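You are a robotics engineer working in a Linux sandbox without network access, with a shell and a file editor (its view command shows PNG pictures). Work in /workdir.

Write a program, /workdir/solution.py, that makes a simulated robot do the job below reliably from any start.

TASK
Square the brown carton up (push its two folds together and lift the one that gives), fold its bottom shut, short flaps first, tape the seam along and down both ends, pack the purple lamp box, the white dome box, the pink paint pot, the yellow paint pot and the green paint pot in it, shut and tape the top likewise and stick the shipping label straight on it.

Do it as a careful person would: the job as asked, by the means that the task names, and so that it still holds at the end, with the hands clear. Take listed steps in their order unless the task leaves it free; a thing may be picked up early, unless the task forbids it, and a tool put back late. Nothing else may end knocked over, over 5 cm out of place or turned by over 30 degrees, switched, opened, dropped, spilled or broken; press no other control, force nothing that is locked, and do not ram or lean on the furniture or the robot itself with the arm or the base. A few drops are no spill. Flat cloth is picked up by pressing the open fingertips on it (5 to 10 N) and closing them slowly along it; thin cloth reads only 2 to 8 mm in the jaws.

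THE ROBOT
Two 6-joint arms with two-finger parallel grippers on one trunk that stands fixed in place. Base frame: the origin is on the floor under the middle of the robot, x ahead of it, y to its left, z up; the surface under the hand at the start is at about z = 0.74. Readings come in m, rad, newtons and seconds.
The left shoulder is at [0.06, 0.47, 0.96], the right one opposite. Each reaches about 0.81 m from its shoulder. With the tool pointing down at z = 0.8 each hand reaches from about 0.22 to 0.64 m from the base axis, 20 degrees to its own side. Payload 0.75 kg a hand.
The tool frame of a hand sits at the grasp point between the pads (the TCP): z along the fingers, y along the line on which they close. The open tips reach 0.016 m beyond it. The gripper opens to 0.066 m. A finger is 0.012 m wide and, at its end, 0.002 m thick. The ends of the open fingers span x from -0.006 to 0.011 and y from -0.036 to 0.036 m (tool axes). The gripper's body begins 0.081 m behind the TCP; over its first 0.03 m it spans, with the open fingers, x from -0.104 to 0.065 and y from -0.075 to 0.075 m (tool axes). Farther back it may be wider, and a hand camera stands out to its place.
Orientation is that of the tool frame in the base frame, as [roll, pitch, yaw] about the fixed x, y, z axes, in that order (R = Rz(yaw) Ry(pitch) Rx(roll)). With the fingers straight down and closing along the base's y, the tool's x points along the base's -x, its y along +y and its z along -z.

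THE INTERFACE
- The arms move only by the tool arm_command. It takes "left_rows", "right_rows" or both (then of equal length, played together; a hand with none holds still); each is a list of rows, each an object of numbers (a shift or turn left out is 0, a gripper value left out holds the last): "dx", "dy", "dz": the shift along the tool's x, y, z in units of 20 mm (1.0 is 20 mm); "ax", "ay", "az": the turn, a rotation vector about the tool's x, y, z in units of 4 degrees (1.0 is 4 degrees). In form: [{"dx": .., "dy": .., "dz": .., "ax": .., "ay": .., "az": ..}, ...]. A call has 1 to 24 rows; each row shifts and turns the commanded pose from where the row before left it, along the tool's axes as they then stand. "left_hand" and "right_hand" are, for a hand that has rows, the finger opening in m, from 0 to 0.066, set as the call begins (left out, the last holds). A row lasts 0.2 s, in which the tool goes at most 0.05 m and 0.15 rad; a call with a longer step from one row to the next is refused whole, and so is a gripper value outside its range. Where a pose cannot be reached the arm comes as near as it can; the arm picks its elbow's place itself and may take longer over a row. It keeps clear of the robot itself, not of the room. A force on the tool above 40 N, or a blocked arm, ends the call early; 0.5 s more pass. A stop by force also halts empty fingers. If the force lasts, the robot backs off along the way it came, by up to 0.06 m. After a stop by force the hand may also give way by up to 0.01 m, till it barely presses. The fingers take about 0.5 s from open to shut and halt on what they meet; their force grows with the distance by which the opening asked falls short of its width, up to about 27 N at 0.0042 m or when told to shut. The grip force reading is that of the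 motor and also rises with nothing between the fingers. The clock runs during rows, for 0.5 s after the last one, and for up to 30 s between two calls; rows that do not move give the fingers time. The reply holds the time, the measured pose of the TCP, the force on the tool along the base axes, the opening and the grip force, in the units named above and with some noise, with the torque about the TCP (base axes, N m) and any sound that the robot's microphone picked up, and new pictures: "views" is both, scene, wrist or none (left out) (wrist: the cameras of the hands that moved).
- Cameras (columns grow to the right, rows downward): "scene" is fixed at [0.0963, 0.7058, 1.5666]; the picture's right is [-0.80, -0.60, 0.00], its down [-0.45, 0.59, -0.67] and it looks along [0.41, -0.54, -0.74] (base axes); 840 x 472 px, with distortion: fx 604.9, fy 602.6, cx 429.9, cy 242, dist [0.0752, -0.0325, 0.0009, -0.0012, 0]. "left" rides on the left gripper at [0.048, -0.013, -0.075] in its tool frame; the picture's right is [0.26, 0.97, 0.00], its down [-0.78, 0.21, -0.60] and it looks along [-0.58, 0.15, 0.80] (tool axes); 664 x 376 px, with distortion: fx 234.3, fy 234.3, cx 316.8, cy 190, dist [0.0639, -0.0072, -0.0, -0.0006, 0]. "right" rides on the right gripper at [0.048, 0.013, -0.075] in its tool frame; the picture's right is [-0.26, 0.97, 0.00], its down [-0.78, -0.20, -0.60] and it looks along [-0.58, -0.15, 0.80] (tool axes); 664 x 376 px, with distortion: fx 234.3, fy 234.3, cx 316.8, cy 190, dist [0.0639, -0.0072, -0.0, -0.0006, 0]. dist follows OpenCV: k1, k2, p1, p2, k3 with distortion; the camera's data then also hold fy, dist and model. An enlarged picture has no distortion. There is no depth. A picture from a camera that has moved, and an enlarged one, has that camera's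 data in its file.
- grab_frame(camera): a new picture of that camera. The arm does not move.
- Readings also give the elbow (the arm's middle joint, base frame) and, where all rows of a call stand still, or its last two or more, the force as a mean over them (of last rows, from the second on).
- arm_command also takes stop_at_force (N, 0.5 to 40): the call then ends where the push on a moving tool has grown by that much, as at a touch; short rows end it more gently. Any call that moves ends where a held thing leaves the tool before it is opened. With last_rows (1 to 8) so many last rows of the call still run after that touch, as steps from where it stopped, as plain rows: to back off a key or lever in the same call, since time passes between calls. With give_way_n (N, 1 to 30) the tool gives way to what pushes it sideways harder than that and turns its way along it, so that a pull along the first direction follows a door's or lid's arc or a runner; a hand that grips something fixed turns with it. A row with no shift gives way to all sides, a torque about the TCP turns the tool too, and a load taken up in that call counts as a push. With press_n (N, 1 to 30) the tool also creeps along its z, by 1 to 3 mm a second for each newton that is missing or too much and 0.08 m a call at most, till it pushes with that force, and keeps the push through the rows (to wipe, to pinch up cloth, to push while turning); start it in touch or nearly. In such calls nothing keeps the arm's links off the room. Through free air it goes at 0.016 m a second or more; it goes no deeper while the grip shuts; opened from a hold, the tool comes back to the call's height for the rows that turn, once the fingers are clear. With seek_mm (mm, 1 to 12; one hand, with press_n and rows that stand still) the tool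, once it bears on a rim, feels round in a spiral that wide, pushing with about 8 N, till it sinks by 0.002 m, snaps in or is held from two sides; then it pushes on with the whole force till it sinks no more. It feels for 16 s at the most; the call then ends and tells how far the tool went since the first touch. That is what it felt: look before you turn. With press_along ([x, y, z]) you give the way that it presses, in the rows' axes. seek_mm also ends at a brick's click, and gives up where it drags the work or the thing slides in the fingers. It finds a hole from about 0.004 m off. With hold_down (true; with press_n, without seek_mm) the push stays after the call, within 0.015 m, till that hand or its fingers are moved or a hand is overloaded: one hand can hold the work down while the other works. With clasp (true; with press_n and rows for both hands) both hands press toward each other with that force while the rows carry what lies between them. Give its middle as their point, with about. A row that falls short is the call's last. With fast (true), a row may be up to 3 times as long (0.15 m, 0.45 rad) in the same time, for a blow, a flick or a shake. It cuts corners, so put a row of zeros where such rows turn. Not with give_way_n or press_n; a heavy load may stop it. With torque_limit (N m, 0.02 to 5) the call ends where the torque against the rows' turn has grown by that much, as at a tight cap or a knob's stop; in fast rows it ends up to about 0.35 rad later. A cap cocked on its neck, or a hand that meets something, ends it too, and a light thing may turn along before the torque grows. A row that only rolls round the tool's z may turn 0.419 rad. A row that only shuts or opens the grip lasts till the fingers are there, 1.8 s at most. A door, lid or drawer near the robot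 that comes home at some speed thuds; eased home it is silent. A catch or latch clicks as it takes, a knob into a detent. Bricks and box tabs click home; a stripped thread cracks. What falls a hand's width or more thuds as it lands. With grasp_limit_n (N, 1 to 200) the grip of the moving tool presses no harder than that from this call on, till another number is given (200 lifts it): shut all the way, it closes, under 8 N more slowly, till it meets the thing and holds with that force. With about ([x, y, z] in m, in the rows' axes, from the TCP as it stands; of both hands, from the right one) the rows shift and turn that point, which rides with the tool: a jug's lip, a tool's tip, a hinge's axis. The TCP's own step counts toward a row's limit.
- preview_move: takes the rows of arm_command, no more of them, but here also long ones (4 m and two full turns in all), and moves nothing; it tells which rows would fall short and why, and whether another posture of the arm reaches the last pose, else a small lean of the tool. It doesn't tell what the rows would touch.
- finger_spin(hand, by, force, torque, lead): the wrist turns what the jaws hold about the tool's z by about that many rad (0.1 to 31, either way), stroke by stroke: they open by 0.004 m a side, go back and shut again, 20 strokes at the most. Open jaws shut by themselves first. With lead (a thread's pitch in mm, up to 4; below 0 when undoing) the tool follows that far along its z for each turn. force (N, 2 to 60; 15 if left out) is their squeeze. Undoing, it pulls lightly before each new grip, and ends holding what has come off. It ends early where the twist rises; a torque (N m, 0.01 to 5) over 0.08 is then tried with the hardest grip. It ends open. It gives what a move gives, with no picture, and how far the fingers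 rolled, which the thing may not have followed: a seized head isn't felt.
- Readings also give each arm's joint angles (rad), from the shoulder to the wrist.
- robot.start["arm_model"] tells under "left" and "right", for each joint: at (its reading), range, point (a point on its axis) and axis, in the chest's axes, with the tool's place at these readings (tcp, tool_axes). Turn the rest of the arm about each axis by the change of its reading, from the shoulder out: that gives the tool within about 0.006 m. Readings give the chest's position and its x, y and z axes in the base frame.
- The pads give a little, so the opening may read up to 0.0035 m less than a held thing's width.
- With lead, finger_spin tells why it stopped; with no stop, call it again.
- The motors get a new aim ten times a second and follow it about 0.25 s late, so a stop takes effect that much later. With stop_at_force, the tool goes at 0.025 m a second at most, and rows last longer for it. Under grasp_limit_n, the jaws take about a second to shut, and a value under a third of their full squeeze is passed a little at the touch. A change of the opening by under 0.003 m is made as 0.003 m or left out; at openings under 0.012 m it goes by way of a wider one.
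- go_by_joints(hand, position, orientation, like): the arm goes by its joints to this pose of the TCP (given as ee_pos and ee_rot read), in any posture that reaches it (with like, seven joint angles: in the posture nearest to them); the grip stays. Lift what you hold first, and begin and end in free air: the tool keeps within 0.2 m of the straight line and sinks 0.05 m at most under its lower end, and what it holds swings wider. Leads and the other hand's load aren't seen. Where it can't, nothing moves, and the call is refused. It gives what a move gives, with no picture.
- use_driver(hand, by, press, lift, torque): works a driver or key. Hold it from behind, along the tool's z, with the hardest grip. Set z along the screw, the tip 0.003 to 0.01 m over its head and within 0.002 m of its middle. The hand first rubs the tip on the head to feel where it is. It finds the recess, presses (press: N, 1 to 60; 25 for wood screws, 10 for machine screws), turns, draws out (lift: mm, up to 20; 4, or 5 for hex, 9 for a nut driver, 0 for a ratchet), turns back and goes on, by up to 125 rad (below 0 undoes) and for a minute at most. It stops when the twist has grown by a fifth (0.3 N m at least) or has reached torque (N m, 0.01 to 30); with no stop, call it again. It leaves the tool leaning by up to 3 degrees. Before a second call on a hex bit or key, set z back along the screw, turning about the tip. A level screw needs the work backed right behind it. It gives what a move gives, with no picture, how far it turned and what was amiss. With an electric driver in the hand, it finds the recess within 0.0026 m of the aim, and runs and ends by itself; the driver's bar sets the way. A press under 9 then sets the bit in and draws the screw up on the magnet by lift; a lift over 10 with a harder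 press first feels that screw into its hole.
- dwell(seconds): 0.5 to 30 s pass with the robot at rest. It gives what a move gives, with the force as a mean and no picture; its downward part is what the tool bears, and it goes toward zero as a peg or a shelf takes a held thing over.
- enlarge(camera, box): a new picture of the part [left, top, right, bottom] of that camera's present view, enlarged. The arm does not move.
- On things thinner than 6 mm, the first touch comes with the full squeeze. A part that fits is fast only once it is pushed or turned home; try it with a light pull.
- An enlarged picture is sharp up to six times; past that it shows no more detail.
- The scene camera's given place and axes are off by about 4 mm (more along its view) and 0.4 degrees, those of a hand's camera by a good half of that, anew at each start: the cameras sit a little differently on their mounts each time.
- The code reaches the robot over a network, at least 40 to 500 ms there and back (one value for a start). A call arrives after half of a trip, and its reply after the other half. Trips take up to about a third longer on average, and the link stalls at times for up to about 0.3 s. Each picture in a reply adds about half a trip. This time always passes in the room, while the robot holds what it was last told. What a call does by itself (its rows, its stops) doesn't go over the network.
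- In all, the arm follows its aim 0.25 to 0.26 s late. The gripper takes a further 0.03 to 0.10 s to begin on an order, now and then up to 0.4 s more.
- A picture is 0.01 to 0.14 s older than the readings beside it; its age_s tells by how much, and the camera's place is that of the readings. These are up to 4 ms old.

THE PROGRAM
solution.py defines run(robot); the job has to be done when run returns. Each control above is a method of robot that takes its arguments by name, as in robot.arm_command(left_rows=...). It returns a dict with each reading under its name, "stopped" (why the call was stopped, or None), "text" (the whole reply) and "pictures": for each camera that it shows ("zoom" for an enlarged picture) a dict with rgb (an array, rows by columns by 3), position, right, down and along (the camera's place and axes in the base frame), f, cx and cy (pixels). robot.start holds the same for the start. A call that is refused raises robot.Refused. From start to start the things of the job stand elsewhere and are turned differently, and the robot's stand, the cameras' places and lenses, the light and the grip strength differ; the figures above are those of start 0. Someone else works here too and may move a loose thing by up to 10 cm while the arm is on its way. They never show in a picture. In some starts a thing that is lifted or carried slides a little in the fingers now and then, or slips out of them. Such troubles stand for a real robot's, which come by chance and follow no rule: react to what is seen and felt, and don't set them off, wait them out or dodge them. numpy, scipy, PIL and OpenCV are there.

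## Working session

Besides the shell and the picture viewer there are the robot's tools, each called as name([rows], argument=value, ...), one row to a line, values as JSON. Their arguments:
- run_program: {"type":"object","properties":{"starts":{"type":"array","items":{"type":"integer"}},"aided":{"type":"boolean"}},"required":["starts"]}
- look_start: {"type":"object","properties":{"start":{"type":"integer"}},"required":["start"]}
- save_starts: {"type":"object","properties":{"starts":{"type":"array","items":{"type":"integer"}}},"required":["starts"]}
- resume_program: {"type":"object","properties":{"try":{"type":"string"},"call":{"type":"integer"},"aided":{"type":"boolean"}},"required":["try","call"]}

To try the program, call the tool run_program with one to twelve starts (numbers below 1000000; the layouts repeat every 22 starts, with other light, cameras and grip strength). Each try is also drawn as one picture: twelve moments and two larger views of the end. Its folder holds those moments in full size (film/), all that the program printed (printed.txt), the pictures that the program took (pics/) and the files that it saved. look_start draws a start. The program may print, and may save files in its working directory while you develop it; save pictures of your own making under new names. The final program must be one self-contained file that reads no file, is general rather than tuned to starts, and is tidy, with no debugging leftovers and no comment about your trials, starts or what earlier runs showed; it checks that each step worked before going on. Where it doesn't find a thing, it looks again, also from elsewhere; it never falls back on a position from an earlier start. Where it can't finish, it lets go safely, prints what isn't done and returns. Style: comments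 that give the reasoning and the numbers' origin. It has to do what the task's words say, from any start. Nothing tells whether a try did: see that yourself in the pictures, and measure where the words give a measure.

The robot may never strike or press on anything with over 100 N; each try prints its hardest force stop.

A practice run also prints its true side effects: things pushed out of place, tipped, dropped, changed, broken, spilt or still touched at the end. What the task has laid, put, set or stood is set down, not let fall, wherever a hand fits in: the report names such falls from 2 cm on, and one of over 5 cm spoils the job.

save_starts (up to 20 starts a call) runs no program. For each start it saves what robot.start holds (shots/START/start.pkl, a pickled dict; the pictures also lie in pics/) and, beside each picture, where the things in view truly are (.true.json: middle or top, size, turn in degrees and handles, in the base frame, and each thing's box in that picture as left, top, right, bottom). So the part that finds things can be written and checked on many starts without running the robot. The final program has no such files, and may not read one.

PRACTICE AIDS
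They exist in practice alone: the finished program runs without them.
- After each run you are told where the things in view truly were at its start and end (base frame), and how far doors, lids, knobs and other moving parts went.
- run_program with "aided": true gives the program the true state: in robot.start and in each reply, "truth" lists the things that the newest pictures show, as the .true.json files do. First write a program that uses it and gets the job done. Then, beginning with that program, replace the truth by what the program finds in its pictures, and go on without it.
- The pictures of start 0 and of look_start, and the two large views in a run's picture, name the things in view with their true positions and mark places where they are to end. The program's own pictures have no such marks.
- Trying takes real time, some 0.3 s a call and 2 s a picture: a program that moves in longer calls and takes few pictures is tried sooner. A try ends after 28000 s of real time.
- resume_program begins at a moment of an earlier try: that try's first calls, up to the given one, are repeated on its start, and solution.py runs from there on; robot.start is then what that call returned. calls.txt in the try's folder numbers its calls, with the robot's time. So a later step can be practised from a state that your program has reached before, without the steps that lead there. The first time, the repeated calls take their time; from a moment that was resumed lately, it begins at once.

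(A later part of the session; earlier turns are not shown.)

```bash
cd /workdir; cat src/k_flaps.py; cat src/g_cell.py; cat src/c_carton.py
```

```text
# ---------------------------------------------------------------- the flaps

class Folding(Turning):

    def flap_track(self, hand, wall, opposite, angles, radius, opening):
        """Joint angles with which the fingertips push a flap through these angles; open ones both bear on it at first."""
        end, sense, stages = self.carton.end_up, np.sign(angles[-1] - angles[0]), []
        inward = self.carton.wall(wall)[0].R[:, 1]
        other_half = Slab(Pose(self.carton.deck.p + inward * 0.2 + Z * 0.1, axes_zy(Z, inward)), (0.15, 0.2, 0.25))
        room, to_other = self.obstacles(hand, ["carton"], other_arm=False), self.gaps(hand, [other_half], opening)
        entry = [(angles[0], 0.03, 0.015)] if sense > 0 else [(angles[0], 0.018, 0.05), (angles[0], 0.018, 0)]
        for angle, off, up in entry + [(angle, 0, 0) for angle in angles]:
            carton = self.carton.folded({(wall, end): angle, (opposite, end): angle})
            frame, _ = carton.flap(wall, end)
            # Where the tips cannot get at the flap's face, the fingers' flank may push its edge.
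            flank = angle < -10 if sense > 0 else angle > -40
            push, R = sense * frame.R[:, 1], carton.deck.R @ leanings()
            if opening and angle < 50:
                skew, lean, roll = grid([-15, 0, 15], np.arange(-60, 61, 5) + angle, [-90, 90])
                R = frame.R @ turn(Y, skew) @ turn(X, lean) @ DOWN @ turn(Z, roll)
            R = R[R[..., 2] @ push > (-0.3 if flank else 0.35)]
            slabs = carton.slabs()
            own = [slab for slab in slabs if slab.name in ((wall, end), (wall, 0))]
            to_own = self.gaps(hand, own, opening, tips=2)
            to_rest = self.gaps(hand, room + [slab for slab in slabs if slab not in own], opening)
            least = (0.004 if up else -0.002) if off else -0.016 if flank else -0.0025
            stages.append((touching(frame((0, -sense * (BOARD / 2 + off), radius + up)), push, R, opening), 0.5 * (1 - R[..., 2] @ push),
                           lambda q, a=to_own, b=to_rest, least=least:
                           crowding(a(q), least, max(least, -0.003) + 0.006) / 4 + crowding(b(q), 0.003)
                           + crowding(to_other(q), 0.008, 0.016)))
        track, cost = best_chain(self.arms[hand], stages)
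        log("flap", hand, wall, round(cost, 2), [np.round(self.carton.deck.R.T @ forward(hand, q).R[:, 2], 1).tolist() for q in track])
        return track

    def push_flaps(self, walls, angles, radius, rest, force=0.0, openings=(0.0, 0.0)):
        """Fold two facing flaps together, so that their pushes cancel, and let their creases set."""
        end, sense = self.carton.end_up, np.sign(angles[-1] - angles[0])
        walls = dict(zip(HANDS, sorted(walls, key=lambda name: -self.carton.wall(name)[0].p[1])))
        tracks = {hand: self.flap_track(hand, walls[hand], walls[OTHER[hand]], angles, radius, opening) for hand, opening in zip(HANDS, openings)}
        for hand, opening in zip(HANDS, openings):
            self.go(hand, tracks[hand][0], opening)
        self.confirm_carton()
        poses = {hand: [forward(hand, q) for q in track] for hand, track in tracks.items()}
        self.carton = self.carton.folded({(wall, end): 0.7 * rest for wall in walls.values()})        # a guess, should this fail
        self.move(poses["left"][1:], poses["right"][1:], speed=0.06, spin=25)
        # The creases hold the soft arms back, so these lean on harder till the tips are there.
        pushes = {hand: sense * self.carton.folded({(wall, end): angles[-1]}).flap(wall, end)[0].R[:, 1] for hand, wall in walls.items()}
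        forces = dict.fromkeys(HANDS, 0.0)
        for _ in range(4):
            lags = {hand: (poses[hand][-1](TIP) - self.at(hand)(TIP)) @ pushes[hand] for hand in HANDS}
            log("lags", np.round([lag * 1000 for lag in lags.values()], 1), np.round(list(forces.values()), 1))
            if max(lags.values()) < 0.002 or max(forces.values()) >= force:
                break
            forces = {hand: np.clip(forces[hand] + lags[hand] * 600, 0, force) for hand in HANDS}
            self.move(*(self.arms[hand].pressing(tracks[hand][-1], forces[hand] * pushes[hand]) for hand in HANDS), speed=0.03, hold=1)
        self.note("pushed")
        self.call("dwell", seconds=15)
        # The hands go back the same way until the flaps have left them, and then up.
        back = [i - len(angles) for i, angle in enumerate(angles) if sense * (angle - rest) > -30][::-1][1:]
        self.move(*([poses[hand][i] for i in back] + [poses[hand][back[-1]].shifted(Z * 0.04)] for hand in HANDS), speed=0.06, spin=25)
        self.carton = self.carton.folded({(wall, end): rest for wall in walls.values()})
        # A crease alone leaves the tips 5 to 9 mm short, and less than 2 mm once they lean on it.
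        if max(lags.values()) > (0.008 if force else 0.015):
            raise Trouble("a flap does not give")

    def long_flaps(self):
        return [self.carton.flaps[wall, self.carton.end_up] for wall in LONG_WALLS]

    def splay(self):
        """Bend the long flaps outward, since a hand does not fit between them."""
        if max(self.long_flaps()) > -30:
            # The fingers are open, for between two single tips the light carton would swing round.
            self.push_flaps(LONG_WALLS, (0, -20, -40, -60, -78), 0.062, -44, openings=(OPEN, OPEN))
            self.look_round()
        if max(self.long_flaps()) > -30:
            raise Trouble("a long flap still stands up")

    def fold_short_flaps(self):
        # Between two single tips an open tube may shear shut, so for that the left fingers are spread.
        self.push_flaps(SHORT_WALLS, (-5, 20, 45, 70, 90, 110, 125, 140, 150), 0.05, 90, 14, (0.0 if self.carton.shut else 0.04, 0.0))

    def fold_long_flaps(self):
        splayed = min(self.long_flaps())
        self.push_flaps(LONG_WALLS, (*np.arange(splayed - 5, -14, 15), -5, 20, 45, 70, 97), 0.06, 53)


# ------------------------------------------------------------ the work cell

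CAMERA = vec(0.048, 0, -0.075)    # where a hand's camera sits, in the tool's frame

GUN = [block((-153, -22), (-29, -6), (-22, 18)), block((-17, 91), (-28, 46), (-29, 29)),
       block((0, 74), (-45, 63), (-29, 29)), block((-40, 95), (-47, 20), (-29, -25)),
       block((80, 122), (-56, 20), (-29, 27)), block((116, 152), (-66, -27), (-29, 27))]
ROLLER = vec(0.140, -0.054, 0)    # its radius is 12 mm
PARTS = {name: [Slab(Pose(), np.array(size) / 2000)] for name, size in SIZES.items()}
PARTS["gun"] = GUN
PARTS["feeder"] = [block((-60, 60), (-33, 85), (-75, -1))]       # in the frame of its label
PARTS["notice"] = [block((0, 100), (-215, 215), (0, 300), Pose(R=turn(Y, 15)))]
PARTS.update({pot: [Slab(Pose(R=turn(Z, a)), (0.023, 0.0095, 0.02)) for a in (0, 45, 90, 135)] for pot in POTS})


def placed(pose, slabs):
    return [Slab(pose * slab.pose, slab.half, slab.name) for slab in slabs]


def leanings(most=60, step=10, spin=15):
    """Tool axes that lean up to `most` degrees any way from straight down, at any roll."""
    a, b, roll = grid(np.arange(-most, most + 1, step), np.arange(-most, most + 1, step), np.arange(0, 360, spin))
    near = np.hypot(a, b) <= most
    return from_rotvec(np.radians(np.c_[a, b, 0 * a][near])) @ turn(Z, roll[near]) @ DOWN


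def tip_at(point, R):
    return Pose(point - R @ TIP, R)


def touching(point, push, R, opening=0.0):
    """The tool's pose when the foremost corner of its fingertips just touches a face."""
    corner = 0.0055 * np.abs(R[..., 0] @ push) + (opening / 2 + 0.002) * np.abs(R[..., 1] @ push)
    return tip_at(point - corner[..., None] * push, R)


def lookouts(hand):
    """Postures from which a hand's camera sees its side of the table."""
    side = vec(1, -SENSE[hand], 1)
    return [postures(hand, viewing(hand, p * side, target * side, roll))[0]
            for p, target, roll in (((0.36, 0.36, 1.0), (0.5, 0.38, TABLE), 0), ((0.42, 0.3, 1.02), (0.47, 0.5, TABLE), -70))]


# The fingers take the gun's handle as near the roll as they fit, to keep the lever of its weight short.
GUN_PINCH = vec(-0.033, -0.017, -0.007)
GUN_GRIP = tip_at(GUN_PINCH, DOWN @ turn(Z, 180))


class Cell(Rig):
    """The robot with what it knows of the things round it."""

    def __init__(self, robot):
        super().__init__(robot)
        self.blank()

    def blank(self):
        self.things = {}
        self.packed = {}              # the things in and on the carton, in the frame of its deck
        self.carton = None
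        self.room = list(ROOM)
        self.gun_held = GUN_GRIP.inv()
        self.gun_home = None
        self.leeway = 0.0             # how much of the model's margin is given up, once no way is found with it
        self.glimpses = {}            # where the scene camera last showed each thing
        self.overlooked = None        # a thing that a hand's camera missed, though it was where it should be
        self.tries = 0                # how often the present step has failed
        self.fallen = set()           # things that have slipped out of a hand
        self.taken = None             # the pose of the thing last picked up, and the postures above and on it

    def contents(self):
        return [slab for name, pose in self.packed.items() for slab in placed(self.carton.deck * pose, PARTS[name])]

    def obstacles(self, hand, without=(), other_arm=True):
        slabs = self.room + [slab for name, pose in self.things.items() if name not in without for slab in placed(pose, PARTS[name])]
        if "contents" not in without:
            slabs = slabs + self.contents()
        if self.carton and "carton" not in without:
            slabs = slabs + [slab for slab in self.carton.slabs() if slab.name not in without]
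        if other_arm:
            other = self.left if hand == "right" else self.right
            slabs = slabs + self.sweep(other.hand, other.q, max(other.width, 0.02), other.load)
        return slabs

    @staticmethod
    def sweep(hand, q, opening, load=()):
        """The boxes that an arm fills at these postures."""
        shape = Shape.arm(hand, q, opening, load)
        return [Slab(Pose(p, R), half) for ps, Rs in zip(shape.p, shape.R) for p, R, half in zip(ps, Rs, shape.half)]

    def gaps(self, hand, slabs, opening, load=None, tips=0):
        """A function that tells how near an arm comes to these boxes, or to itself, at postures."""
        fixed, load = Shape.of(slabs), self.arms[hand].load if load is None else load

        def least(q):
            shape = Shape.arm(hand, q, opening, load, tips)
            return np.minimum(shape.gaps(fixed, 0.04) + self.leeway, self_gaps(shape))
        return least

    def go(self, hand, q, opening=None, speed=0.2, spin=38, without=()):
        """Take an arm to a posture by a clear way."""
        arm = self.arms[hand]
        arm.trim = np.zeros(6)
        clear = self.gaps(hand, self.obstacles(hand, without), max(self.opening(hand), opening or 0))

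        def gaps(q):
            """The gun has to stay on edge, so tipping it by more than 25 degrees counts as coming close."""
            return np.minimum(clear(q), 0.067 - 0.1 * np.abs(forward(hand, q).R[:, 2, 2])) if arm.carried == "gun" else clear(q)
        for tries_left in (2, 1, 0):
            try:
                return self.travel(hand, route(arm, q, gaps, plain=tries_left == 2), speed=speed, spin=spin, widths={hand: opening})
            except NoWay:
                log("REFUSED", hand, arm.q, q)
                if not tries_left:
                    raise

    def resting(self, hand):
        """A raised posture in which the arm hides least of the table from the scene camera."""
        eye = self.scene.given.p
        table = np.stack(grid(np.arange(0.28, 0.66, 0.06), np.arange(-0.56, 0.57, 0.07), [TABLE]), -1)
        station = np.stack(grid(np.arange(0.24, 0.61, 0.06), np.arange(-0.18, 0.19, 0.06), [0.8, 1.0]), -1)

        def cost(q):
            slabs = self.sweep(hand, q, OPEN)
            hidden = np.any([slab.crossed(eye, np.r_[table, station], 0.01) for slab in slabs], axis=0)
            return hidden.sum() - 8 * q[0] - 5 * q[1] + 1000 * (min(slab.distance(eye[None])[0] for slab in slabs) < 0.12)
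        return min((vec(waist, lean, 1.5 - lean, 0, 1.4, 0) for waist in np.arange(-1.4, 0.3, 0.2) for lean in (-0.3, -0.55, -0.8)), key=cost)

    def park(self, hand, opening=None):
        if np.abs(self.arms[hand].q - self.rests[hand]).max() > 0.2:
            self.go(hand, self.rests[hand], opening)

    def look_from(self, hand, q):
        return self.view(hand, self.move(**{hand: q}, speed=0.2, hold=1, views="wrist")["pictures"][hand])

    def table_views(self):
        return [self.look("scene", block((220, 750), sorted((k * -40, k * 680)), (740, 800)).corners()) for k in (1, -1)]

    def survey(self):
        """Calibrate the arms on the flat carton and find everything on the table."""
        self.rests = {hand: self.resting(hand) for hand in HANDS}
        for hand in HANDS:
            self.jump(hand, self.arms[hand].q - [0, 0.02, 0, 0, 0, 0])
        for _ in range(3):
            self.move(self.rests["left"], self.rests["right"], speed=0.2)
            whole = self.look("scene")
            place = find_flat_carton(whole)
            if place is None:
                self.rests = {hand: q - [0.3, 0, 0, 0, 0, 0] for hand, q in self.rests.items()}
                continue
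            middle = vec(*place[:2], TABLE + 0.01)
            views = [self.look("scene", Slab(Pose(middle), (0.2, 0.27, 0)).corners())]
            sides = [whole] + self.table_views()
            for hand in HANDS:
                views += [self.look_from(hand, q) for q in calibration_postures(self.arms[hand], middle)]
                sides += [self.look_from(hand, q) for q in lookouts(hand)]
                self.move(**{hand: self.rests[hand]}, speed=0.2)
            reads = {hand: arm.q - arm.offset for hand, arm in self.arms.items()}
            calibration = Calibration(self, views, place)
            shares = calibration.fit((45, 30, 18, 10, 5, 3))
            calibration.views = views = views + sides
            calibration.use(calibration.x)
            found = {name: find_thing(name, views[::-1]) for name in OUTLINES}
            for name in (*POTS, "dome", "label"):
                if found[name]:
                    fits = [(view, *fit_thing(view, [likeness(view, name)], name, found[name].p)) for view in views
                            if view.inside(view.project(found[name].p), 10).all()]
                    top = Z * OUTLINES[name][0, 2]
                    calibration.tie(found[name].p[2] + top[2], [(view, pose.p + top) for view, fit, pose in fits if fit > 0.78])
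            log("ties", [len(seen) for _, seen in calibration.sightings], calibration.disagreement().std(), np.round(shares, 2))
            calibration.fit((3, 3))
            log("ties", calibration.disagreement().std(), np.round(calibration.x * calibration.SPREAD, 4))
            self.carton = calibration.use(calibration.x)
            for hand, arm in self.arms.items():
                arm.q = reads[hand] + arm.offset
            self.views = views
            # All views agree on the carton unless it was moved meanwhile.
            if shares.min() > 0.25:
                break
        else:
            raise Trouble("the flat carton was not found")
        self.things = {"notice": notice for notice in [find_notice(sides)] if notice}
        for name in OUTLINES:
            self.things[name] = find_thing(name, sides) or find_thing(name, views) or self.search(name)
        self.things["feeder"] = self.things["label"]
        self.bound_table()
        self.paint_out(whole)

    def paint_out(self, view):
        """Keep a view of the room without the flat carton, to know what else in it is brown."""
        outline = self.carton.middle(block((-220, 220), (0, 10), (-150, 150)).corners())
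        view.rgb = cv2.fillConvexPoly(view.rgb.copy(), cv2.convexHull(view.project(outline).astype(np.int32)), (99, 99, 99))
        self.backdrop = view

    def bound_table(self):
        """The table reaches at least as far toward the robot as the things that stand on it."""
        feet = [slab for name in (*ITEMS, "feeder") for slab in placed(self.things[name], PARTS[name])]
        self.edge = min([slab.corners()[:, 0].min() for slab in feet] + [slab.corners()[:, 0].min() + 0.015 for slab in self.carton.slabs()])

    def see_carton(self):
        """Measure the carton anew, with the angles of its long upper flaps once it stands."""
        view = self.look("scene", Slab(Pose(self.carton.middle.p), (0.26, 0.32, 0.14)).corners())
        arms = [slab for hand in HANDS for slab in self.sweep(hand, self.joints(hand), self.opening(hand), self.arms[hand].load)]
        things = [slab for name, pose in self.things.items() if name != "notice" for slab in placed(pose, PARTS[name])]
        silhouette = Silhouette(view, self.carton.middle.p, self.backdrop, arms + self.contents(), things)
        fits = [fit_carton(self.carton, silhouette)]
        # A good fit leaves 0.5 to 3 % in dispute.
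        if silhouette.disagreement(fits[0]) > 0.035:
            fits += [fit_carton(guess, silhouette) for guess in seek_carton(self.carton, silhouette)]
        carton = min(fits, key=lambda fit: silhouette.disagreement(fit) + 0.02 * (fit is not fits[0]))
        if FLAT != carton.opened < 4.5:
            carton = fit_carton(Carton(carton.pose), silhouette)
        self.saw(view, silhouette, carton)
        if silhouette.disagreement(carton) > 0.09:
            raise Trouble("the carton is not as it should be")
        self.carton = carton

    def confirm_carton(self):
        """Make sure, just before touching it, that the carton is still where the hands were sent."""
        expected = self.carton
        self.see_carton()
        distance, angle = expected.middle.gap(self.carton.middle)
        # A difference that comes again and again is one between the views, with and without the arms in them.
        if distance > 0.008 + 0.002 * self.tries or angle > 3 + self.tries:
            raise Trouble("the carton was moved")
        self.carton = expected

    def search(self, name, last=None):
        """Look for a thing from everywhere."""
        for hand in HANDS:
            self.park(hand)
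        found = find_thing(name, self.table_views(), last)
        for hand in HANDS[::-1] if last and last.p[1] < 0 else HANDS:
            for q in lookouts(hand):
                if not found:
                    self.go(hand, q)
                    found = find_thing(name, [self.look(hand)], last, may_lie=bool(last))
            self.park(hand)
        if not found:
            raise Trouble(f"the {name} was not found")
        return found

    def see_thing(self, name, hand, in_jaws=False):
        """Measure a thing anew with the camera of the hand that is taking it. Returns its shift."""
        last = self.things[name]
        seen = find_thing(name, [self.look(hand)], last, may_lie=not in_jaws)
        self.saw_thing(name, seen)
        if not seen and (in_jaws or name == self.overlooked):       # the fingers may hide it
            self.overlooked = None
            return Pose()
        self.things[name] = seen or self.search(name, last)
        distance, angle = last.gap(self.things[name])
        self.overlooked = name if not seen and distance < 0.01 else None
        if not seen or distance > 0.01 or angle > 8:
            raise Trouble(f"the {name} was moved")
        return seen * last.inv()

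    def look_round(self):
        """With the hands out of the way, see where the carton and the loose things are by now."""
        for hand in HANDS:
            self.park(hand)
        self.see_carton()
        views = self.table_views()
        for name in OUTLINES:
            if name in self.things and not tipped(self.things[name]):
                last = self.things[name]
                seen = find_thing(name, views, last)
                self.saw_round(name, seen)
                # What this camera has shown before is no news; a hand's camera may have seen better since.
                if seen and min(pose.gap(seen)[0] for pose in (last, self.glimpses.get(name, last))) > 0.007:
                    self.things[name] = seen
                self.glimpses[name] = seen or last
        self.things["feeder"] = self.things.get("label", self.things["feeder"])

    def settle(self, hand):
        """Take out what the joints still lack of their aim."""
        arm = self.arms[hand]
        for _ in range(3):
            if self.at(hand).gap(arm.aim)[0] < 0.0015:
                break
            arm.trim = np.clip(arm.trim + 0.9 * (arm.q - self.joints(hand)), -0.03, 0.03)
            self.play({hand: [arm.q] * 2})

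    def bears(self, hand):
        """The torque from outside on each joint, told by how far it is held off its aim."""
        return (self.joints(hand) - self.arms[hand].q) / GIVE


# ------------------------------------------------------- the carton's shape
# Measured on enlarged pictures of the flat carton. Its frame sits in the middle of the inner face
# of the "front" wall, the long one that lies on the table at first: x runs along that wall to the
# left, y across the tube to the "back" wall, z from the bottom flaps to the top flaps.

LONG, WIDE, BOARD = 0.24, 0.17, 0.004
HALF_LONG_WALL, HALF_SHORT_WALL, FLAP, SLOT = 0.051, 0.047, 0.085, 0.003
DECK, STANDING = HALF_LONG_WALL + BOARD / 2, HALF_LONG_WALL + FLAP     # from the middle to a shut end, an open end
FLAT = 2.0                        # degrees that the flat carton stands open
SQUARE = 89.0                     # and that the squared one does; the play of its flaps leaves it a little short
WALLS = ("front", "left", "back", "right")
LONG_WALLS, SHORT_WALLS = WALLS[::2], WALLS[1::2]
LYING = np.c_[Y, Z, X]            # the frame's axes as the carton lies at first, turned straight


class Slab:
    """A box: its frame and half sizes."""

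    def __init__(self, pose, half, name=""):
        self.pose, self.half, self.name = pose, np.array(half, float), name

    def corners(self):
        return self.pose(np.array([[i, j, k] for i in (-1, 1) for j in (-1, 1) for k in (-1, 1)]) * self.half)

    def crossed(self, eye, points, grow=0.0):
        """Whether the sight lines from the eye to the points pass through the box."""
        o = (eye - self.pose.p) @ self.pose.R
        d = (points - eye) @ self.pose.R
        d = np.where(np.abs(d) < 1e-9, 1e-9, d)
        a, b = (-self.half - grow - o) / d, (self.half + grow - o) / d
        enter, leave = np.minimum(a, b).max(1), np.maximum(a, b).min(1)
        return (enter < leave) & (enter < 1) & (leave > 0)

    def distance(self, points):
        return np.linalg.norm(np.maximum(np.abs((points - self.pose.p) @ self.pose.R) - self.half, 0), axis=1)


class Carton:
    """The carton's place, how far it stands open, and how far each flap is folded in (degrees)."""

    def __init__(self, pose, opened=FLAT, flaps=None):
        self.pose, self.opened = pose, opened
        self.flaps = {(wall, end): 0.0 for wall in WALLS for end in (-1, 1)}
        self.flaps.update(flaps or {})

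    def wall(self, name):
        """A wall's frame (x along it, y inward, z up the tube), half length and half height."""
        a = np.radians(self.opened)
        side = vec(-np.cos(a), np.sin(a), 0)
        start, along, length = {
            "front": (-X * LONG / 2, X, LONG), "left": (X * LONG / 2, side, WIDE),
            "back": (X * LONG / 2 + side * WIDE, -X, LONG), "right": (-X * LONG / 2 + side * WIDE, -side, WIDE)}[name]
        inward = np.cross(Z, along)
        frame = Pose(start + along * length / 2 - inward * BOARD / 2, np.c_[along, inward, Z])
        return self.pose * frame, length / 2, HALF_LONG_WALL if length == LONG else HALF_SHORT_WALL

    def flap(self, name, end):
        """A flap's frame on its crease (z out along the flap, y inward) and half its length."""
        frame, half, height = self.wall(name)
        tilt = turn(X, -self.flaps[name, end])
        return frame * Pose(Z * end * height, tilt if end > 0 else turn(Y, 180) @ tilt), half - SLOT

    def folded(self, flaps):
        return Carton(self.pose, self.opened, {**self.flaps, **flaps})

    @property
    def middle(self):
        """The carton's axes at the middle of the tube."""
        return self.pose * Pose(turn(Z, -self.opened) @ -X * WIDE / 2)

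    @property
    def stands(self):
        return abs(self.pose.R[2, 2]) > 0.7

    @property
    def shut(self):
        """Whether the bottom is taped, which also holds the tube square. Only taped flaps are at just 90 degrees."""
        return self.flaps["front", -1] == 90

    @property
    def end_up(self):
        return 1 if self.pose.R[2, 2] > 0 else -1

    @property
    def deck(self):
        """The middle of the upper end's outside once it is shut: x along the seam, z up."""
        return self.middle * Pose(R=turn(X, 90 - 90 * self.end_up)) * Pose(Z * DECK)

    def slabs(self):
        found = []
        for name in WALLS:
            frame, half, height = self.wall(name)
            found.append(Slab(frame, (half, BOARD / 2, height), (name, 0)))
            for end in (-1, 1):
                frame, half = self.flap(name, end)
                found.append(Slab(frame * Pose(Z * FLAP / 2), (half, BOARD / 2, FLAP / 2), (name, end)))
        return found


def flat_carton(x, y, yaw):
    """The flat carton with the middle of its outline at x, y."""
    R = rot_z(yaw) @ LYING
    return Carton(Pose(vec(x, y, TABLE + BOARD) + R[:, 0] * WIDE / 2, R))


def upright_carton(x, y, yaw, end_up):
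    """The squared carton on its open top flaps (end_up -1), or on its shut bottom (end_up 1)."""
    middle = Pose((x, y, TABLE + (DECK if end_up > 0 else STANDING)), rot_z(yaw) @ turn(X, 90 - 90 * end_up))
    shut = {(wall, -1): 90.0 for wall in WALLS} if end_up > 0 else {}
    return Carton(middle * Pose(turn(Z, -SQUARE) @ X * WIDE / 2), SQUARE, shut)


# ------------------------------------------------------------------ colours

def brownness(rgb):
    """Near 1 on card in any light, near 0 or below on the grey table and the black robot."""
    c = np.asarray(rgb, np.float32)
    r, g, b = c[..., 0], c[..., 1], c[..., 2]
    # Card reads about (170, 130, 85): half its red is missing in blue, and green lies midway.
    tint = (r - b) / (r + 20)
    return tint / 0.42


def card_mask(rgb):
    c = np.asarray(rgb, np.float32)
    r, g, b = c[..., 0], c[..., 1], c[..., 2]
    share = (g - b) / np.maximum(r - b, 1)
    return (brownness(rgb) > 0.5) & (share > 0.3) & (share < 0.8) & (r > 45)
```

```bash
cd /workdir; ls runs | tail -30; cat dev/r.sh; ls runs/096*; cat runs/096*/printed.txt | tail -60
```

```text
086_start24
087_start24
088_start24
089_start24
090_start29
091_start29
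092_start20
092_start21
092_start30
092_start32
092_start34
092_start35
092_start36
092_start37
093_start20
094_start23
094_start25
095_start20
095_start23
095_start25
095_start26
095_start27
095_start28
095_start32
095_start33
095_start34
095_start37
095_start38
095_start39
096_start23
#!/bin/bash
# r.sh RUN CALL FIRST [LAST] [HALT]: solution.py = resume script
cat > /workdir/solution.py <<F
import sys; sys.path.insert(0,'/workdir/dev')
from dv import *
@guarded
def run(robot):
    g=DevRig(robot,'/workdir/runs/$1/c$2.pkl'); g.halt=${5:-True}
    work(g,$3,${4:-99})
F
c235.pkl
c255.pkl
c277.pkl
c291.pkl
calls.txt
film
film.png
log.txt
pics
printed.txt
rec.pkl
see233.pkl
see237.pkl
see253.pkl
see257.pkl
see311.pkl
see312.pkl
see313.pkl
see314.pkl
see315.pkl
solution.py
Trouble: the gun was moved.
Trouble: a move was stopped (stopped in row 6 (right hand): the arm was blocked; the commanded pose is now the measured one).
Trouble: the carton is not as it should be.
Trouble: the carton is not as it should be.
Trouble: the carton is not as it should be.
Trouble: the carton is not as it should be.
Trouble: the carton is not as it should be.
EXC dv.Trouble: the step failed each time
```

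```bash
cd /workdir; cut -c1-220 runs/096_start23/log.txt | head -90; ls runs/096_start23/pics runs/096_start23/film; sed -n 225,262p runs/096_start23/calls.txt | cut -c1-200
```

```text
=== 4 tape n 232 clock 585.7
   SAW n=233 d=0.019 moved=3 mid=[ 0.397 -0.018  0.876] open=88.5 f-1=53 b-1=54 | err=[ 5.2 -1.1 -0.2] [-0.   0.   0.8] true open=89 54 54
   ROUND dome 235 moved [0. 0. 0.] true [-9.  3.  0.]
   ROUND gun 235 moved [-6. 10.  0.] true [-12.   9.   0.]
SAVED tape_-1_0 after call 235
gun 9 -0.14999999999999997 10.9 [-0.0502  0.4032  2.0854 -2.8961 -0.6907 -0.3369] [-0.5077  0.6245  1.7425 -2.1873 -1.6713 -0.6465]
hold 0.4412295168563663 (0.065, 0, 0) [-0.342  -0.     -0.9397] [ 1.0271  0.4102  1.4191 -0.1236  0.9816  0.3559]
   SAW n=237 d=0.017 moved=0 mid=[ 0.396 -0.017  0.876] open=88.5 f-1=53 b-1=54 | err=[ 5.  -0.9 -0.2] [-0.1 -0.   0.7] true open=89 54 54
pressed left [ 1.6 -3.  16.4]
pressed left [ 0.5 -2.8 13.1]
[hold] n=241 t=602.9
   l p=[0.347 0.023 0.961] e=[ 3 -7 35] a=[-4.1 -2.7 -0.4] F=[ 0 -1  6] w=0.0506 eq=[ 0.1 -3.3 -0.7 -0.2 -1.  -0.1] q=[ 1.03  0.39  1.42 -0.13  0.97  0.35]
   r p=[ 0.367 -0.405  1.095] e=[-2  0  3] a=[ 0.1 -0.3  0.1] F=[2 1 0] w=0.012 eq=[ 0.1 -0.6 -0.  -0.   0.2  0. ] q=[ 0.2  -0.31  1.8  -0.    1.4   0.  ]
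   CARTON  n=241: c=[0.335, -0.081, 0.877] yaw=-41.0 tilt=90 Bb=77 Fb=77 Lb=93 Rb=93 Lt=-0 Bw=92 Lw=88 Rw=88
gun 9 -0.14999999999999997 10.9 [-0.0502  0.4032  2.0854 -2.8961 -0.6907 -0.3369] [-0.5077  0.6245  1.7425 -2.1873 -1.6713 -0.6465]
   SAW gun 245 [-7.5  8.3  0. ] err (array([ 4.2, -0.9,  0. ]), np.float64(0.0))
TROUBLE 245 the gun was moved tape:231 lay_strip:198 take_gun:99 see_thing:256
[trouble] n=245 t=611.9
   l p=[0.347 0.023 0.961] e=[ 3 -7 35] a=[-4.1 -2.7 -0.4] F=[ 1 -1  6] w=0.0502 eq=[ 0.1 -3.3 -0.7 -0.2 -1.  -0.1] q=[ 1.03  0.39  1.42 -0.13  0.97  0.35]
   r p=[ 0.41  -0.466  0.855] e=[-2  1 -1] a=[0.2 0.1 0.1] F=[0 0 2] w=0.05 eq=[ 0.  -0.1  0.5  0.3  0.3 -0.3] q=[-0.08  0.21  2.04 -2.94 -0.93 -0.3 ]
   CARTON  n=245: c=[0.335, -0.081, 0.877] yaw=-41.0 tilt=90 Bb=78 Fb=78 Lb=93 Rb=93 Lt=-0 Bw=92 Lw=88
   SAW n=253 d=0.021 moved=3 mid=[ 0.395 -0.015  0.876] open=88.1 f-1=53 b-1=54 | err=[ 5.  -1.3 -0.2] [-0.  -0.   0.7] true open=88 54 54
   ROUND dome 255 moved [-0.  0.  0.] true [-9.  3.  0.]
SAVED tape_-1_1 after call 255
gun 8 -0.3 10.4 [-0.0072  0.3749  2.1373 -2.9076 -0.6437 -0.1957] [-0.4879  0.475   2.0538 -1.9706 -1.4375 -0.6998]
hold 0.4412295168563663 (0.065, 0, 0) [-0.342  -0.     -0.9397] [ 1.0345  0.4048  1.4278 -0.1365  0.9825  0.3944]
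   SAW n=257 d=0.019 moved=0 mid=[ 0.395 -0.016  0.876] open=87.7 f-1=53 b-1=54 | err=[ 5.2 -1.4 -0.2] [-0.1 -0.   0.7] true open=88 54 54
pressed left [ 0.5 -3.5 14.6]
pressed left [ 0.5 -3.5 12.4]
[hold] n=261 t=645.0
   l p=[0.345 0.024 0.96 ] e=[ 3 -7 35] a=[-4.  -2.7 -0.2] F=[1 0 5] w=0.05 eq=[ 0.2 -3.1 -0.9 -0.4 -0.9  0.2] q=[ 1.04  0.39  1.42 -0.14  0.97  0.4 ]
   r p=[ 0.368 -0.404  1.094] e=[-1  1  2] a=[ 0.2 -0.3 -0.1] F=[1 0 0] w=0.062 eq=[ 0.3 -0.3 -0.1 -0.   0.1  0.4] q=[ 0.2  -0.3   1.8  -0.    1.4   0.01]
   CARTON  n=261: c=[0.334, -0.079, 0.876] yaw=-41.0 tilt=90 Bb=79 Fb=78 Lb=93 Rb=93 Lt=-0 Bw=92 Lw=88 Rw=88
gun 8 -0.3 10.4 [-0.0072  0.3749  2.1373 -2.9076 -0.6437 -0.1957] [-0.4879  0.475   2.0538 -1.9706 -1.4375 -0.6998]
   SAW gun 265 [0. 0. 0.] err (array([ 4.2, -0.9,  0. ]), np.float64(0.0))
hub 0.628575152821011 [ 0.    -0.001  0.   ]
   DROOP gripped n=270/270 t=660.0 2.2 yaw 11.1 c=[-4. -1. -2.] h=[-97. -20.   2.] tilt=2 w=0.0228 ff=32.9 model=[0. 0. 0.]
see gun 2.17 5 0.002 0.0 -0.0
   DROOP seen n=276/276 t=676.4 4.8 yaw 10.3 c=[4. 1. 3.] h=[-89. -16.  11.] tilt=92 w=0.0216 ff=32.7 model=[0. 5. 0.]
SAVED pre after call 277
  [-158  -26 -157    0    0] n=278 roller=[-157    1  -30] true=[-157    9  -32] pitch=-157 pry=-0 dr=-0 c=[1 1 7] t6=-0.12 w=21.6 ff=33 C=[334 -78]
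  [-136  -22 -157    5    0] n=279 roller=[-131    2  -27] true=[-131    7  -28] pitch=-158 pry=-0 dr=0 c=[1 1 6] t6=-0.13 w=21.6 ff=33 C=[334 -78]
   call 280 None ['heard: rip']
  [-136  -20 -157    7    0] n=280 roller=[-130    3  -26] true=[-130    9  -27] pitch=-158 pry=-0 dr=0 c=[0 1 7] t6=-0.19 w=21.6 ff=33 C=[334 -78]
   call 281 None ['heard: rip']
  [-130    8 -145    5    0] n=281 roller=[-124    0   12] true=[-123    5    9] pitch=-147 pry=1 dr=1 c=[2 0 6] t6=-0.00 w=21.6 ff=33 C=[334 -77]
  [-102   19 -108    0    0] n=283 roller=[-117    5    9] true=[-120    8    6] pitch=-106 pry=1 dr=1 c=[1 1 5] t6=-0.45 w=21.6 ff=33 C=[334 -77]
  [-96  12 -98   0 -10] n=284 roller=[-121    8   -6] true=[-124   11   -7] pitch=-93 pry=1 dr=1 c=[0 0 6] t6=-0.53 w=21.6 ff=33 C=[334 -77]
   call 285 None ['heard: rip']
  [-30   8 -90   0 -10] n=285 roller=[-62  10 -18] true=[-107   14  -20] pitch=-84 pry=15 dr=0 c=[-2  8  5] t6=-0.85 w=25.6 ff=33 C=[322 -68]
hold 0.8046684488427235 (0.02, -0.064, 0) [-0.1658  0.4974 -0.8515] [0.6553 0.6059 1.1654 0.559  1.254  1.9057]
pressed left [ 4.9 -1.2 12.2]
[hold2] n=291 t=724.8
   l p=[0.429 0.057 0.956] e=[ 7 -4 33] a=[-3.7 -2.8 -0. ] F=[ 4 -2  3] w=0.0 eq=[-0.5 -2.5 -1.2  1.4 -0.2 -1.1] q=[0.65 0.59 1.15 0.57 1.25 1.89]
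   r p=[ 0.44  -0.065  1.098] e=[-2 -1 -3] a=[-0.9 -0.1  0.1] F=[ 3  2 -5] w=0.0216 eq=[ 0.1 -0.3  0.5 -0.2  0.4 -0.5] q=[ 0.78  0.09  1.93 -0.29 -0.32  0.23]
   CARTON  n=291: c=[0.269, -0.025, 0.876] yaw=-39.0 tilt=90 Bb=54 Fb=54 Lb=93 Rb=93 Bt=1 Bw=92 Rw=88
SAVED hop after call 291
  [ 70   8 -82   0 -10] n=293 roller=[  2   0 -11] true=[-30  12 -18] pitch=-75 pry=9 dr=-2 c=[9 7 6] t6=-1.29 w=29.6 ff=33 C=[265 -19]
   call 294 stopped in row 6 (right hand): the arm was blocked; the commanded pose is now the measured one ['stopped in row 6 (right hand): the arm was blocked; the commanded pose is now the measured one']
TROUBLE 295 a move was stopped (stopped in row 6 (right hand): the arm was blocked; the commanded pose is now the measured one) tape:231 lay_strip:216 run_tape:155 roll:46 move:186 play:140 after_stop:148
[trouble] n=295 t=734.7
   l p=[0.43  0.059 0.955] e=[ 8 -2 32] a=[-3.6 -2.5  0.2] F=[0 2 1] w=0.0 eq=[-0.8 -2.5 -1.   1.6 -0.1 -1.1] q=[0.64 0.59 1.16 0.58 1.25 1.89]
   r p=[ 0.389 -0.009  1.102] e=[ 2 -1 -1] a=[-1.4 -1.4  0. ] F=[ 0 -6 -3] w=0.0284 eq=[-0.2  0.1  0.  -0.1 -0.1 -1.8] q=[ 1.03  0.13  1.87  0.66 -0.4  -0.62]
   CARTON  n=295: c=[0.266, -0.018, 0.877] yaw=-40.0 tilt=90 Bb=57 Fb=53 Lb=93 Rb=92 Rt=-0 Bw=88 Rw=92
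   call 298 None ['heard: snap']
see gun 0.46 16 0.014 0.0015 -0.0
   DROOP seen n=300/300 t=744.7 25.9 yaw 12.4 c=[ 16.  -0. -18.] h=[-69. -19.  23.] tilt=109 w=0.0216 ff=32.9 model=[ 1.1  4.9 24.8]
gun 9 0.0 10.7 [-0.0093  0.3392  2.2068 -2.8927 -0.5425  0.1266] [-0.5248  0.6222  1.6827 -2.2941 -1.7247 -0.2408]
gun 7 0.0 8.8 [-0.0196  0.337   2.2147 -2.881  -0.5313 -0.3296] [-0.5378  0.638   1.6918 -2.273  -1.7325 -0.6933]
   DROOP down n=304/304 t=760.5 7.2 yaw 10.3 c=[13. -1. -6.] h=[-80. -18.   6.] tilt=5 w=0.0218 ff=33.5 model=[0. 5. 0.]
   SAW n=311 d=0.132 moved=130 mid=[0.361 0.101 0.829] open=90.8  | err=[ 49.2 -40.8 -47.2] [ 89.1 -12.5  -1.4] true open=89 
TROUBLE 311 the carton is not as it should be look_round:263 see_carton:216
[trouble] n=311 t=773.3
   l p=[0.357 0.415 1.102] e=[-8  9 10] a=[-4.3 -2.7  0.4] F=[ 2 -1  0] w=0.012 eq=[-4.6 -3.7  1.9  4.9 -1.4 -4. ] q=[ 0.12 -0.36  1.83  0.09  1.38 -0.07]
   r p=[ 0.369 -0.405  1.091] e=[ 0  1 -1] a=[-0.2  0.  -0. ] F=[ 0  0 -3] w=0.0498 eq=[ 0.3  0.1  0.1 -0.2 -0.2  0.3] q=[ 0.2  -0.3   1.8  -0.    1.4   0.01]
   CARTON  n=311: c=[0.303, 0.054, 0.876] yaw=-7.0 tilt=90 Bb=53 Fb=53 Lb=93 Rb=92 Bt=1 Bw=91 Rw=89
   SAW n=312 d=0.132 moved=130 mid=[0.361 0.101 0.829] open=90.9  | err=[ 49.4 -40.7 -47.2] [ 89.1 -12.4  -1.4] true open=89 
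TROUBLE 312 the carton is not as it should be look_round:263 see_carton:216
[trouble] n=312 t=773.3
   l p=[0.357 0.415 1.102] e=[-8  9 10] a=[-4.3 -2.7  0.4] F=[ 2 -1  0] w=0.012 eq=[-4.6 -3.7  1.9  4.9 -1.4 -4. ] q=[ 0.12 -0.36  1.83  0.09  1.38 -0.07]
   r p=[ 0.369 -0.405  1.091] e=[ 0  1 -1] a=[-0.2  0.  -0. ] F=[ 0  0 -3] w=0.0498 eq=[ 0.3  0.1  0.1 -0.2 -0.2  0.3] q=[ 0.2  -0.3   1.8  -0.    1.4   0.01]
   CARTON  n=312: c=[0.303, 0.054, 0.876] yaw=-7.0 tilt=90 Bb=53 Fb=53 Lb=93 Rb=92 Bt=1 Bw=91 Rw=89
   SAW n=313 d=0.130 moved=129 mid=[0.362 0.1   0.829] open=91.2  | err=[ 49.7 -41.1 -47.2] [ 89.1 -12.5  -1.5] true open=89 
TROUBLE 313 the carton is not as it should be look_round:263 see_carton:216
[trouble] n=313 t=773.3
   l p=[0.357 0.415 1.102] e=[-8  9 10] a=[-4.3 -2.7  0.4] F=[ 2 -1  0] w=0.012 eq=[-4.6 -3.7  1.9  4.9 -1.4 -4. ] q=[ 0.12 -0.36  1.83  0.09  1.38 -0.07]
   r p=[ 0.369 -0.405  1.091] e=[ 0  1 -1] a=[-0.2  0.  -0. ] F=[ 0  0 -3] w=0.0498 eq=[ 0.3  0.1  0.1 -0.2 -0.2  0.3] q=[ 0.2  -0.3   1.8  -0.    1.4   0.01]
   CARTON  n=313: c=[0.303, 0.054, 0.876] yaw=-7.0 tilt=90 Bb=53 Fb=53 Lb=93 Rb=92 Bt=1 Bw=91 Rw=89
   SAW n=314 d=0.128 moved=129 mid=[0.361 0.1   0.829] open=91.6  | err=[ 49.3 -41.1 -47.2] [ 89.1 -12.4  -1.4] true open=89 
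TROUBLE 314 the carton is not as it should be look_round:263 see_carton:216
runs/096_start23/film:
00_0s.png
01_26s.png
02_53s.png
03_114s.png
04_145s.png
05_191s.png
06_246s.png
07_317s.png
08_396s.png
09_510s.png
10_638s.png
11_796s.png

runs/096_start23/pics:
271_zoom.json
271_zoom.png
272_zoom.json
272_zoom.png
273_zoom.json
273_zoom.png
274_zoom.json
274_zoom.png
276_zoom.json
276_zoom.png
285_right.json
285_right.png
293_zoom.json
293_zoom.png
294_zoom.json
294_zoom.png
295_zoom.json
295_zoom.png
298_zoom.json
298_zoom.png
306_right.json
306_right.png
308_right.json
308_right.png
318_right.json
318_right.png
343_right.json
343_right.png
355_zoom.json
355_zoom.png
356_zoom.json
356_zoom.png
357_zoom.json
357_zoom.png
358_zoom.json
358_zoom.png
359_zoom.json
359_zoom.png
225 574.7 s arm_command
226 577.7 s arm_command
227 581.0 s arm_command
228 582.3 s go_by_joints
229 585.7 s arm_command
230 585.8 s enlarge
231 587.1 s enlarge
232 587.2 s enlarge
233 587.3 s enlarge
234 588.8 s enlarge
235 588.9 s enlarge
236 594.7 s arm_command
237 594.8 s enlarge
238 598.6 s arm_command
239 600.4 s arm_command
240 601.8 s arm_command
241 602.9 s arm_command
242 607.2 s arm_command
243 608.7 s go_by_joints
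244 611.9 s arm_command
245 612.0 s grab_frame
246 614.8 s arm_command
247 617.2 s arm_command
248 618.5 s arm_command
249 621.4 s arm_command
250 624.7 s arm_command
251 626.0 s go_by_joints
252 630.0 s arm_command
253 630.0 s enlarge
254 631.6 s enlarge
255 631.7 s enlarge
256 637.5 s arm_command
257 637.6 s enlarge
258 640.7 s arm_command
259 642.5 s arm_command
260 643.9 s arm_command
261 645.0 s arm_command
262 649.3 s arm_command
```

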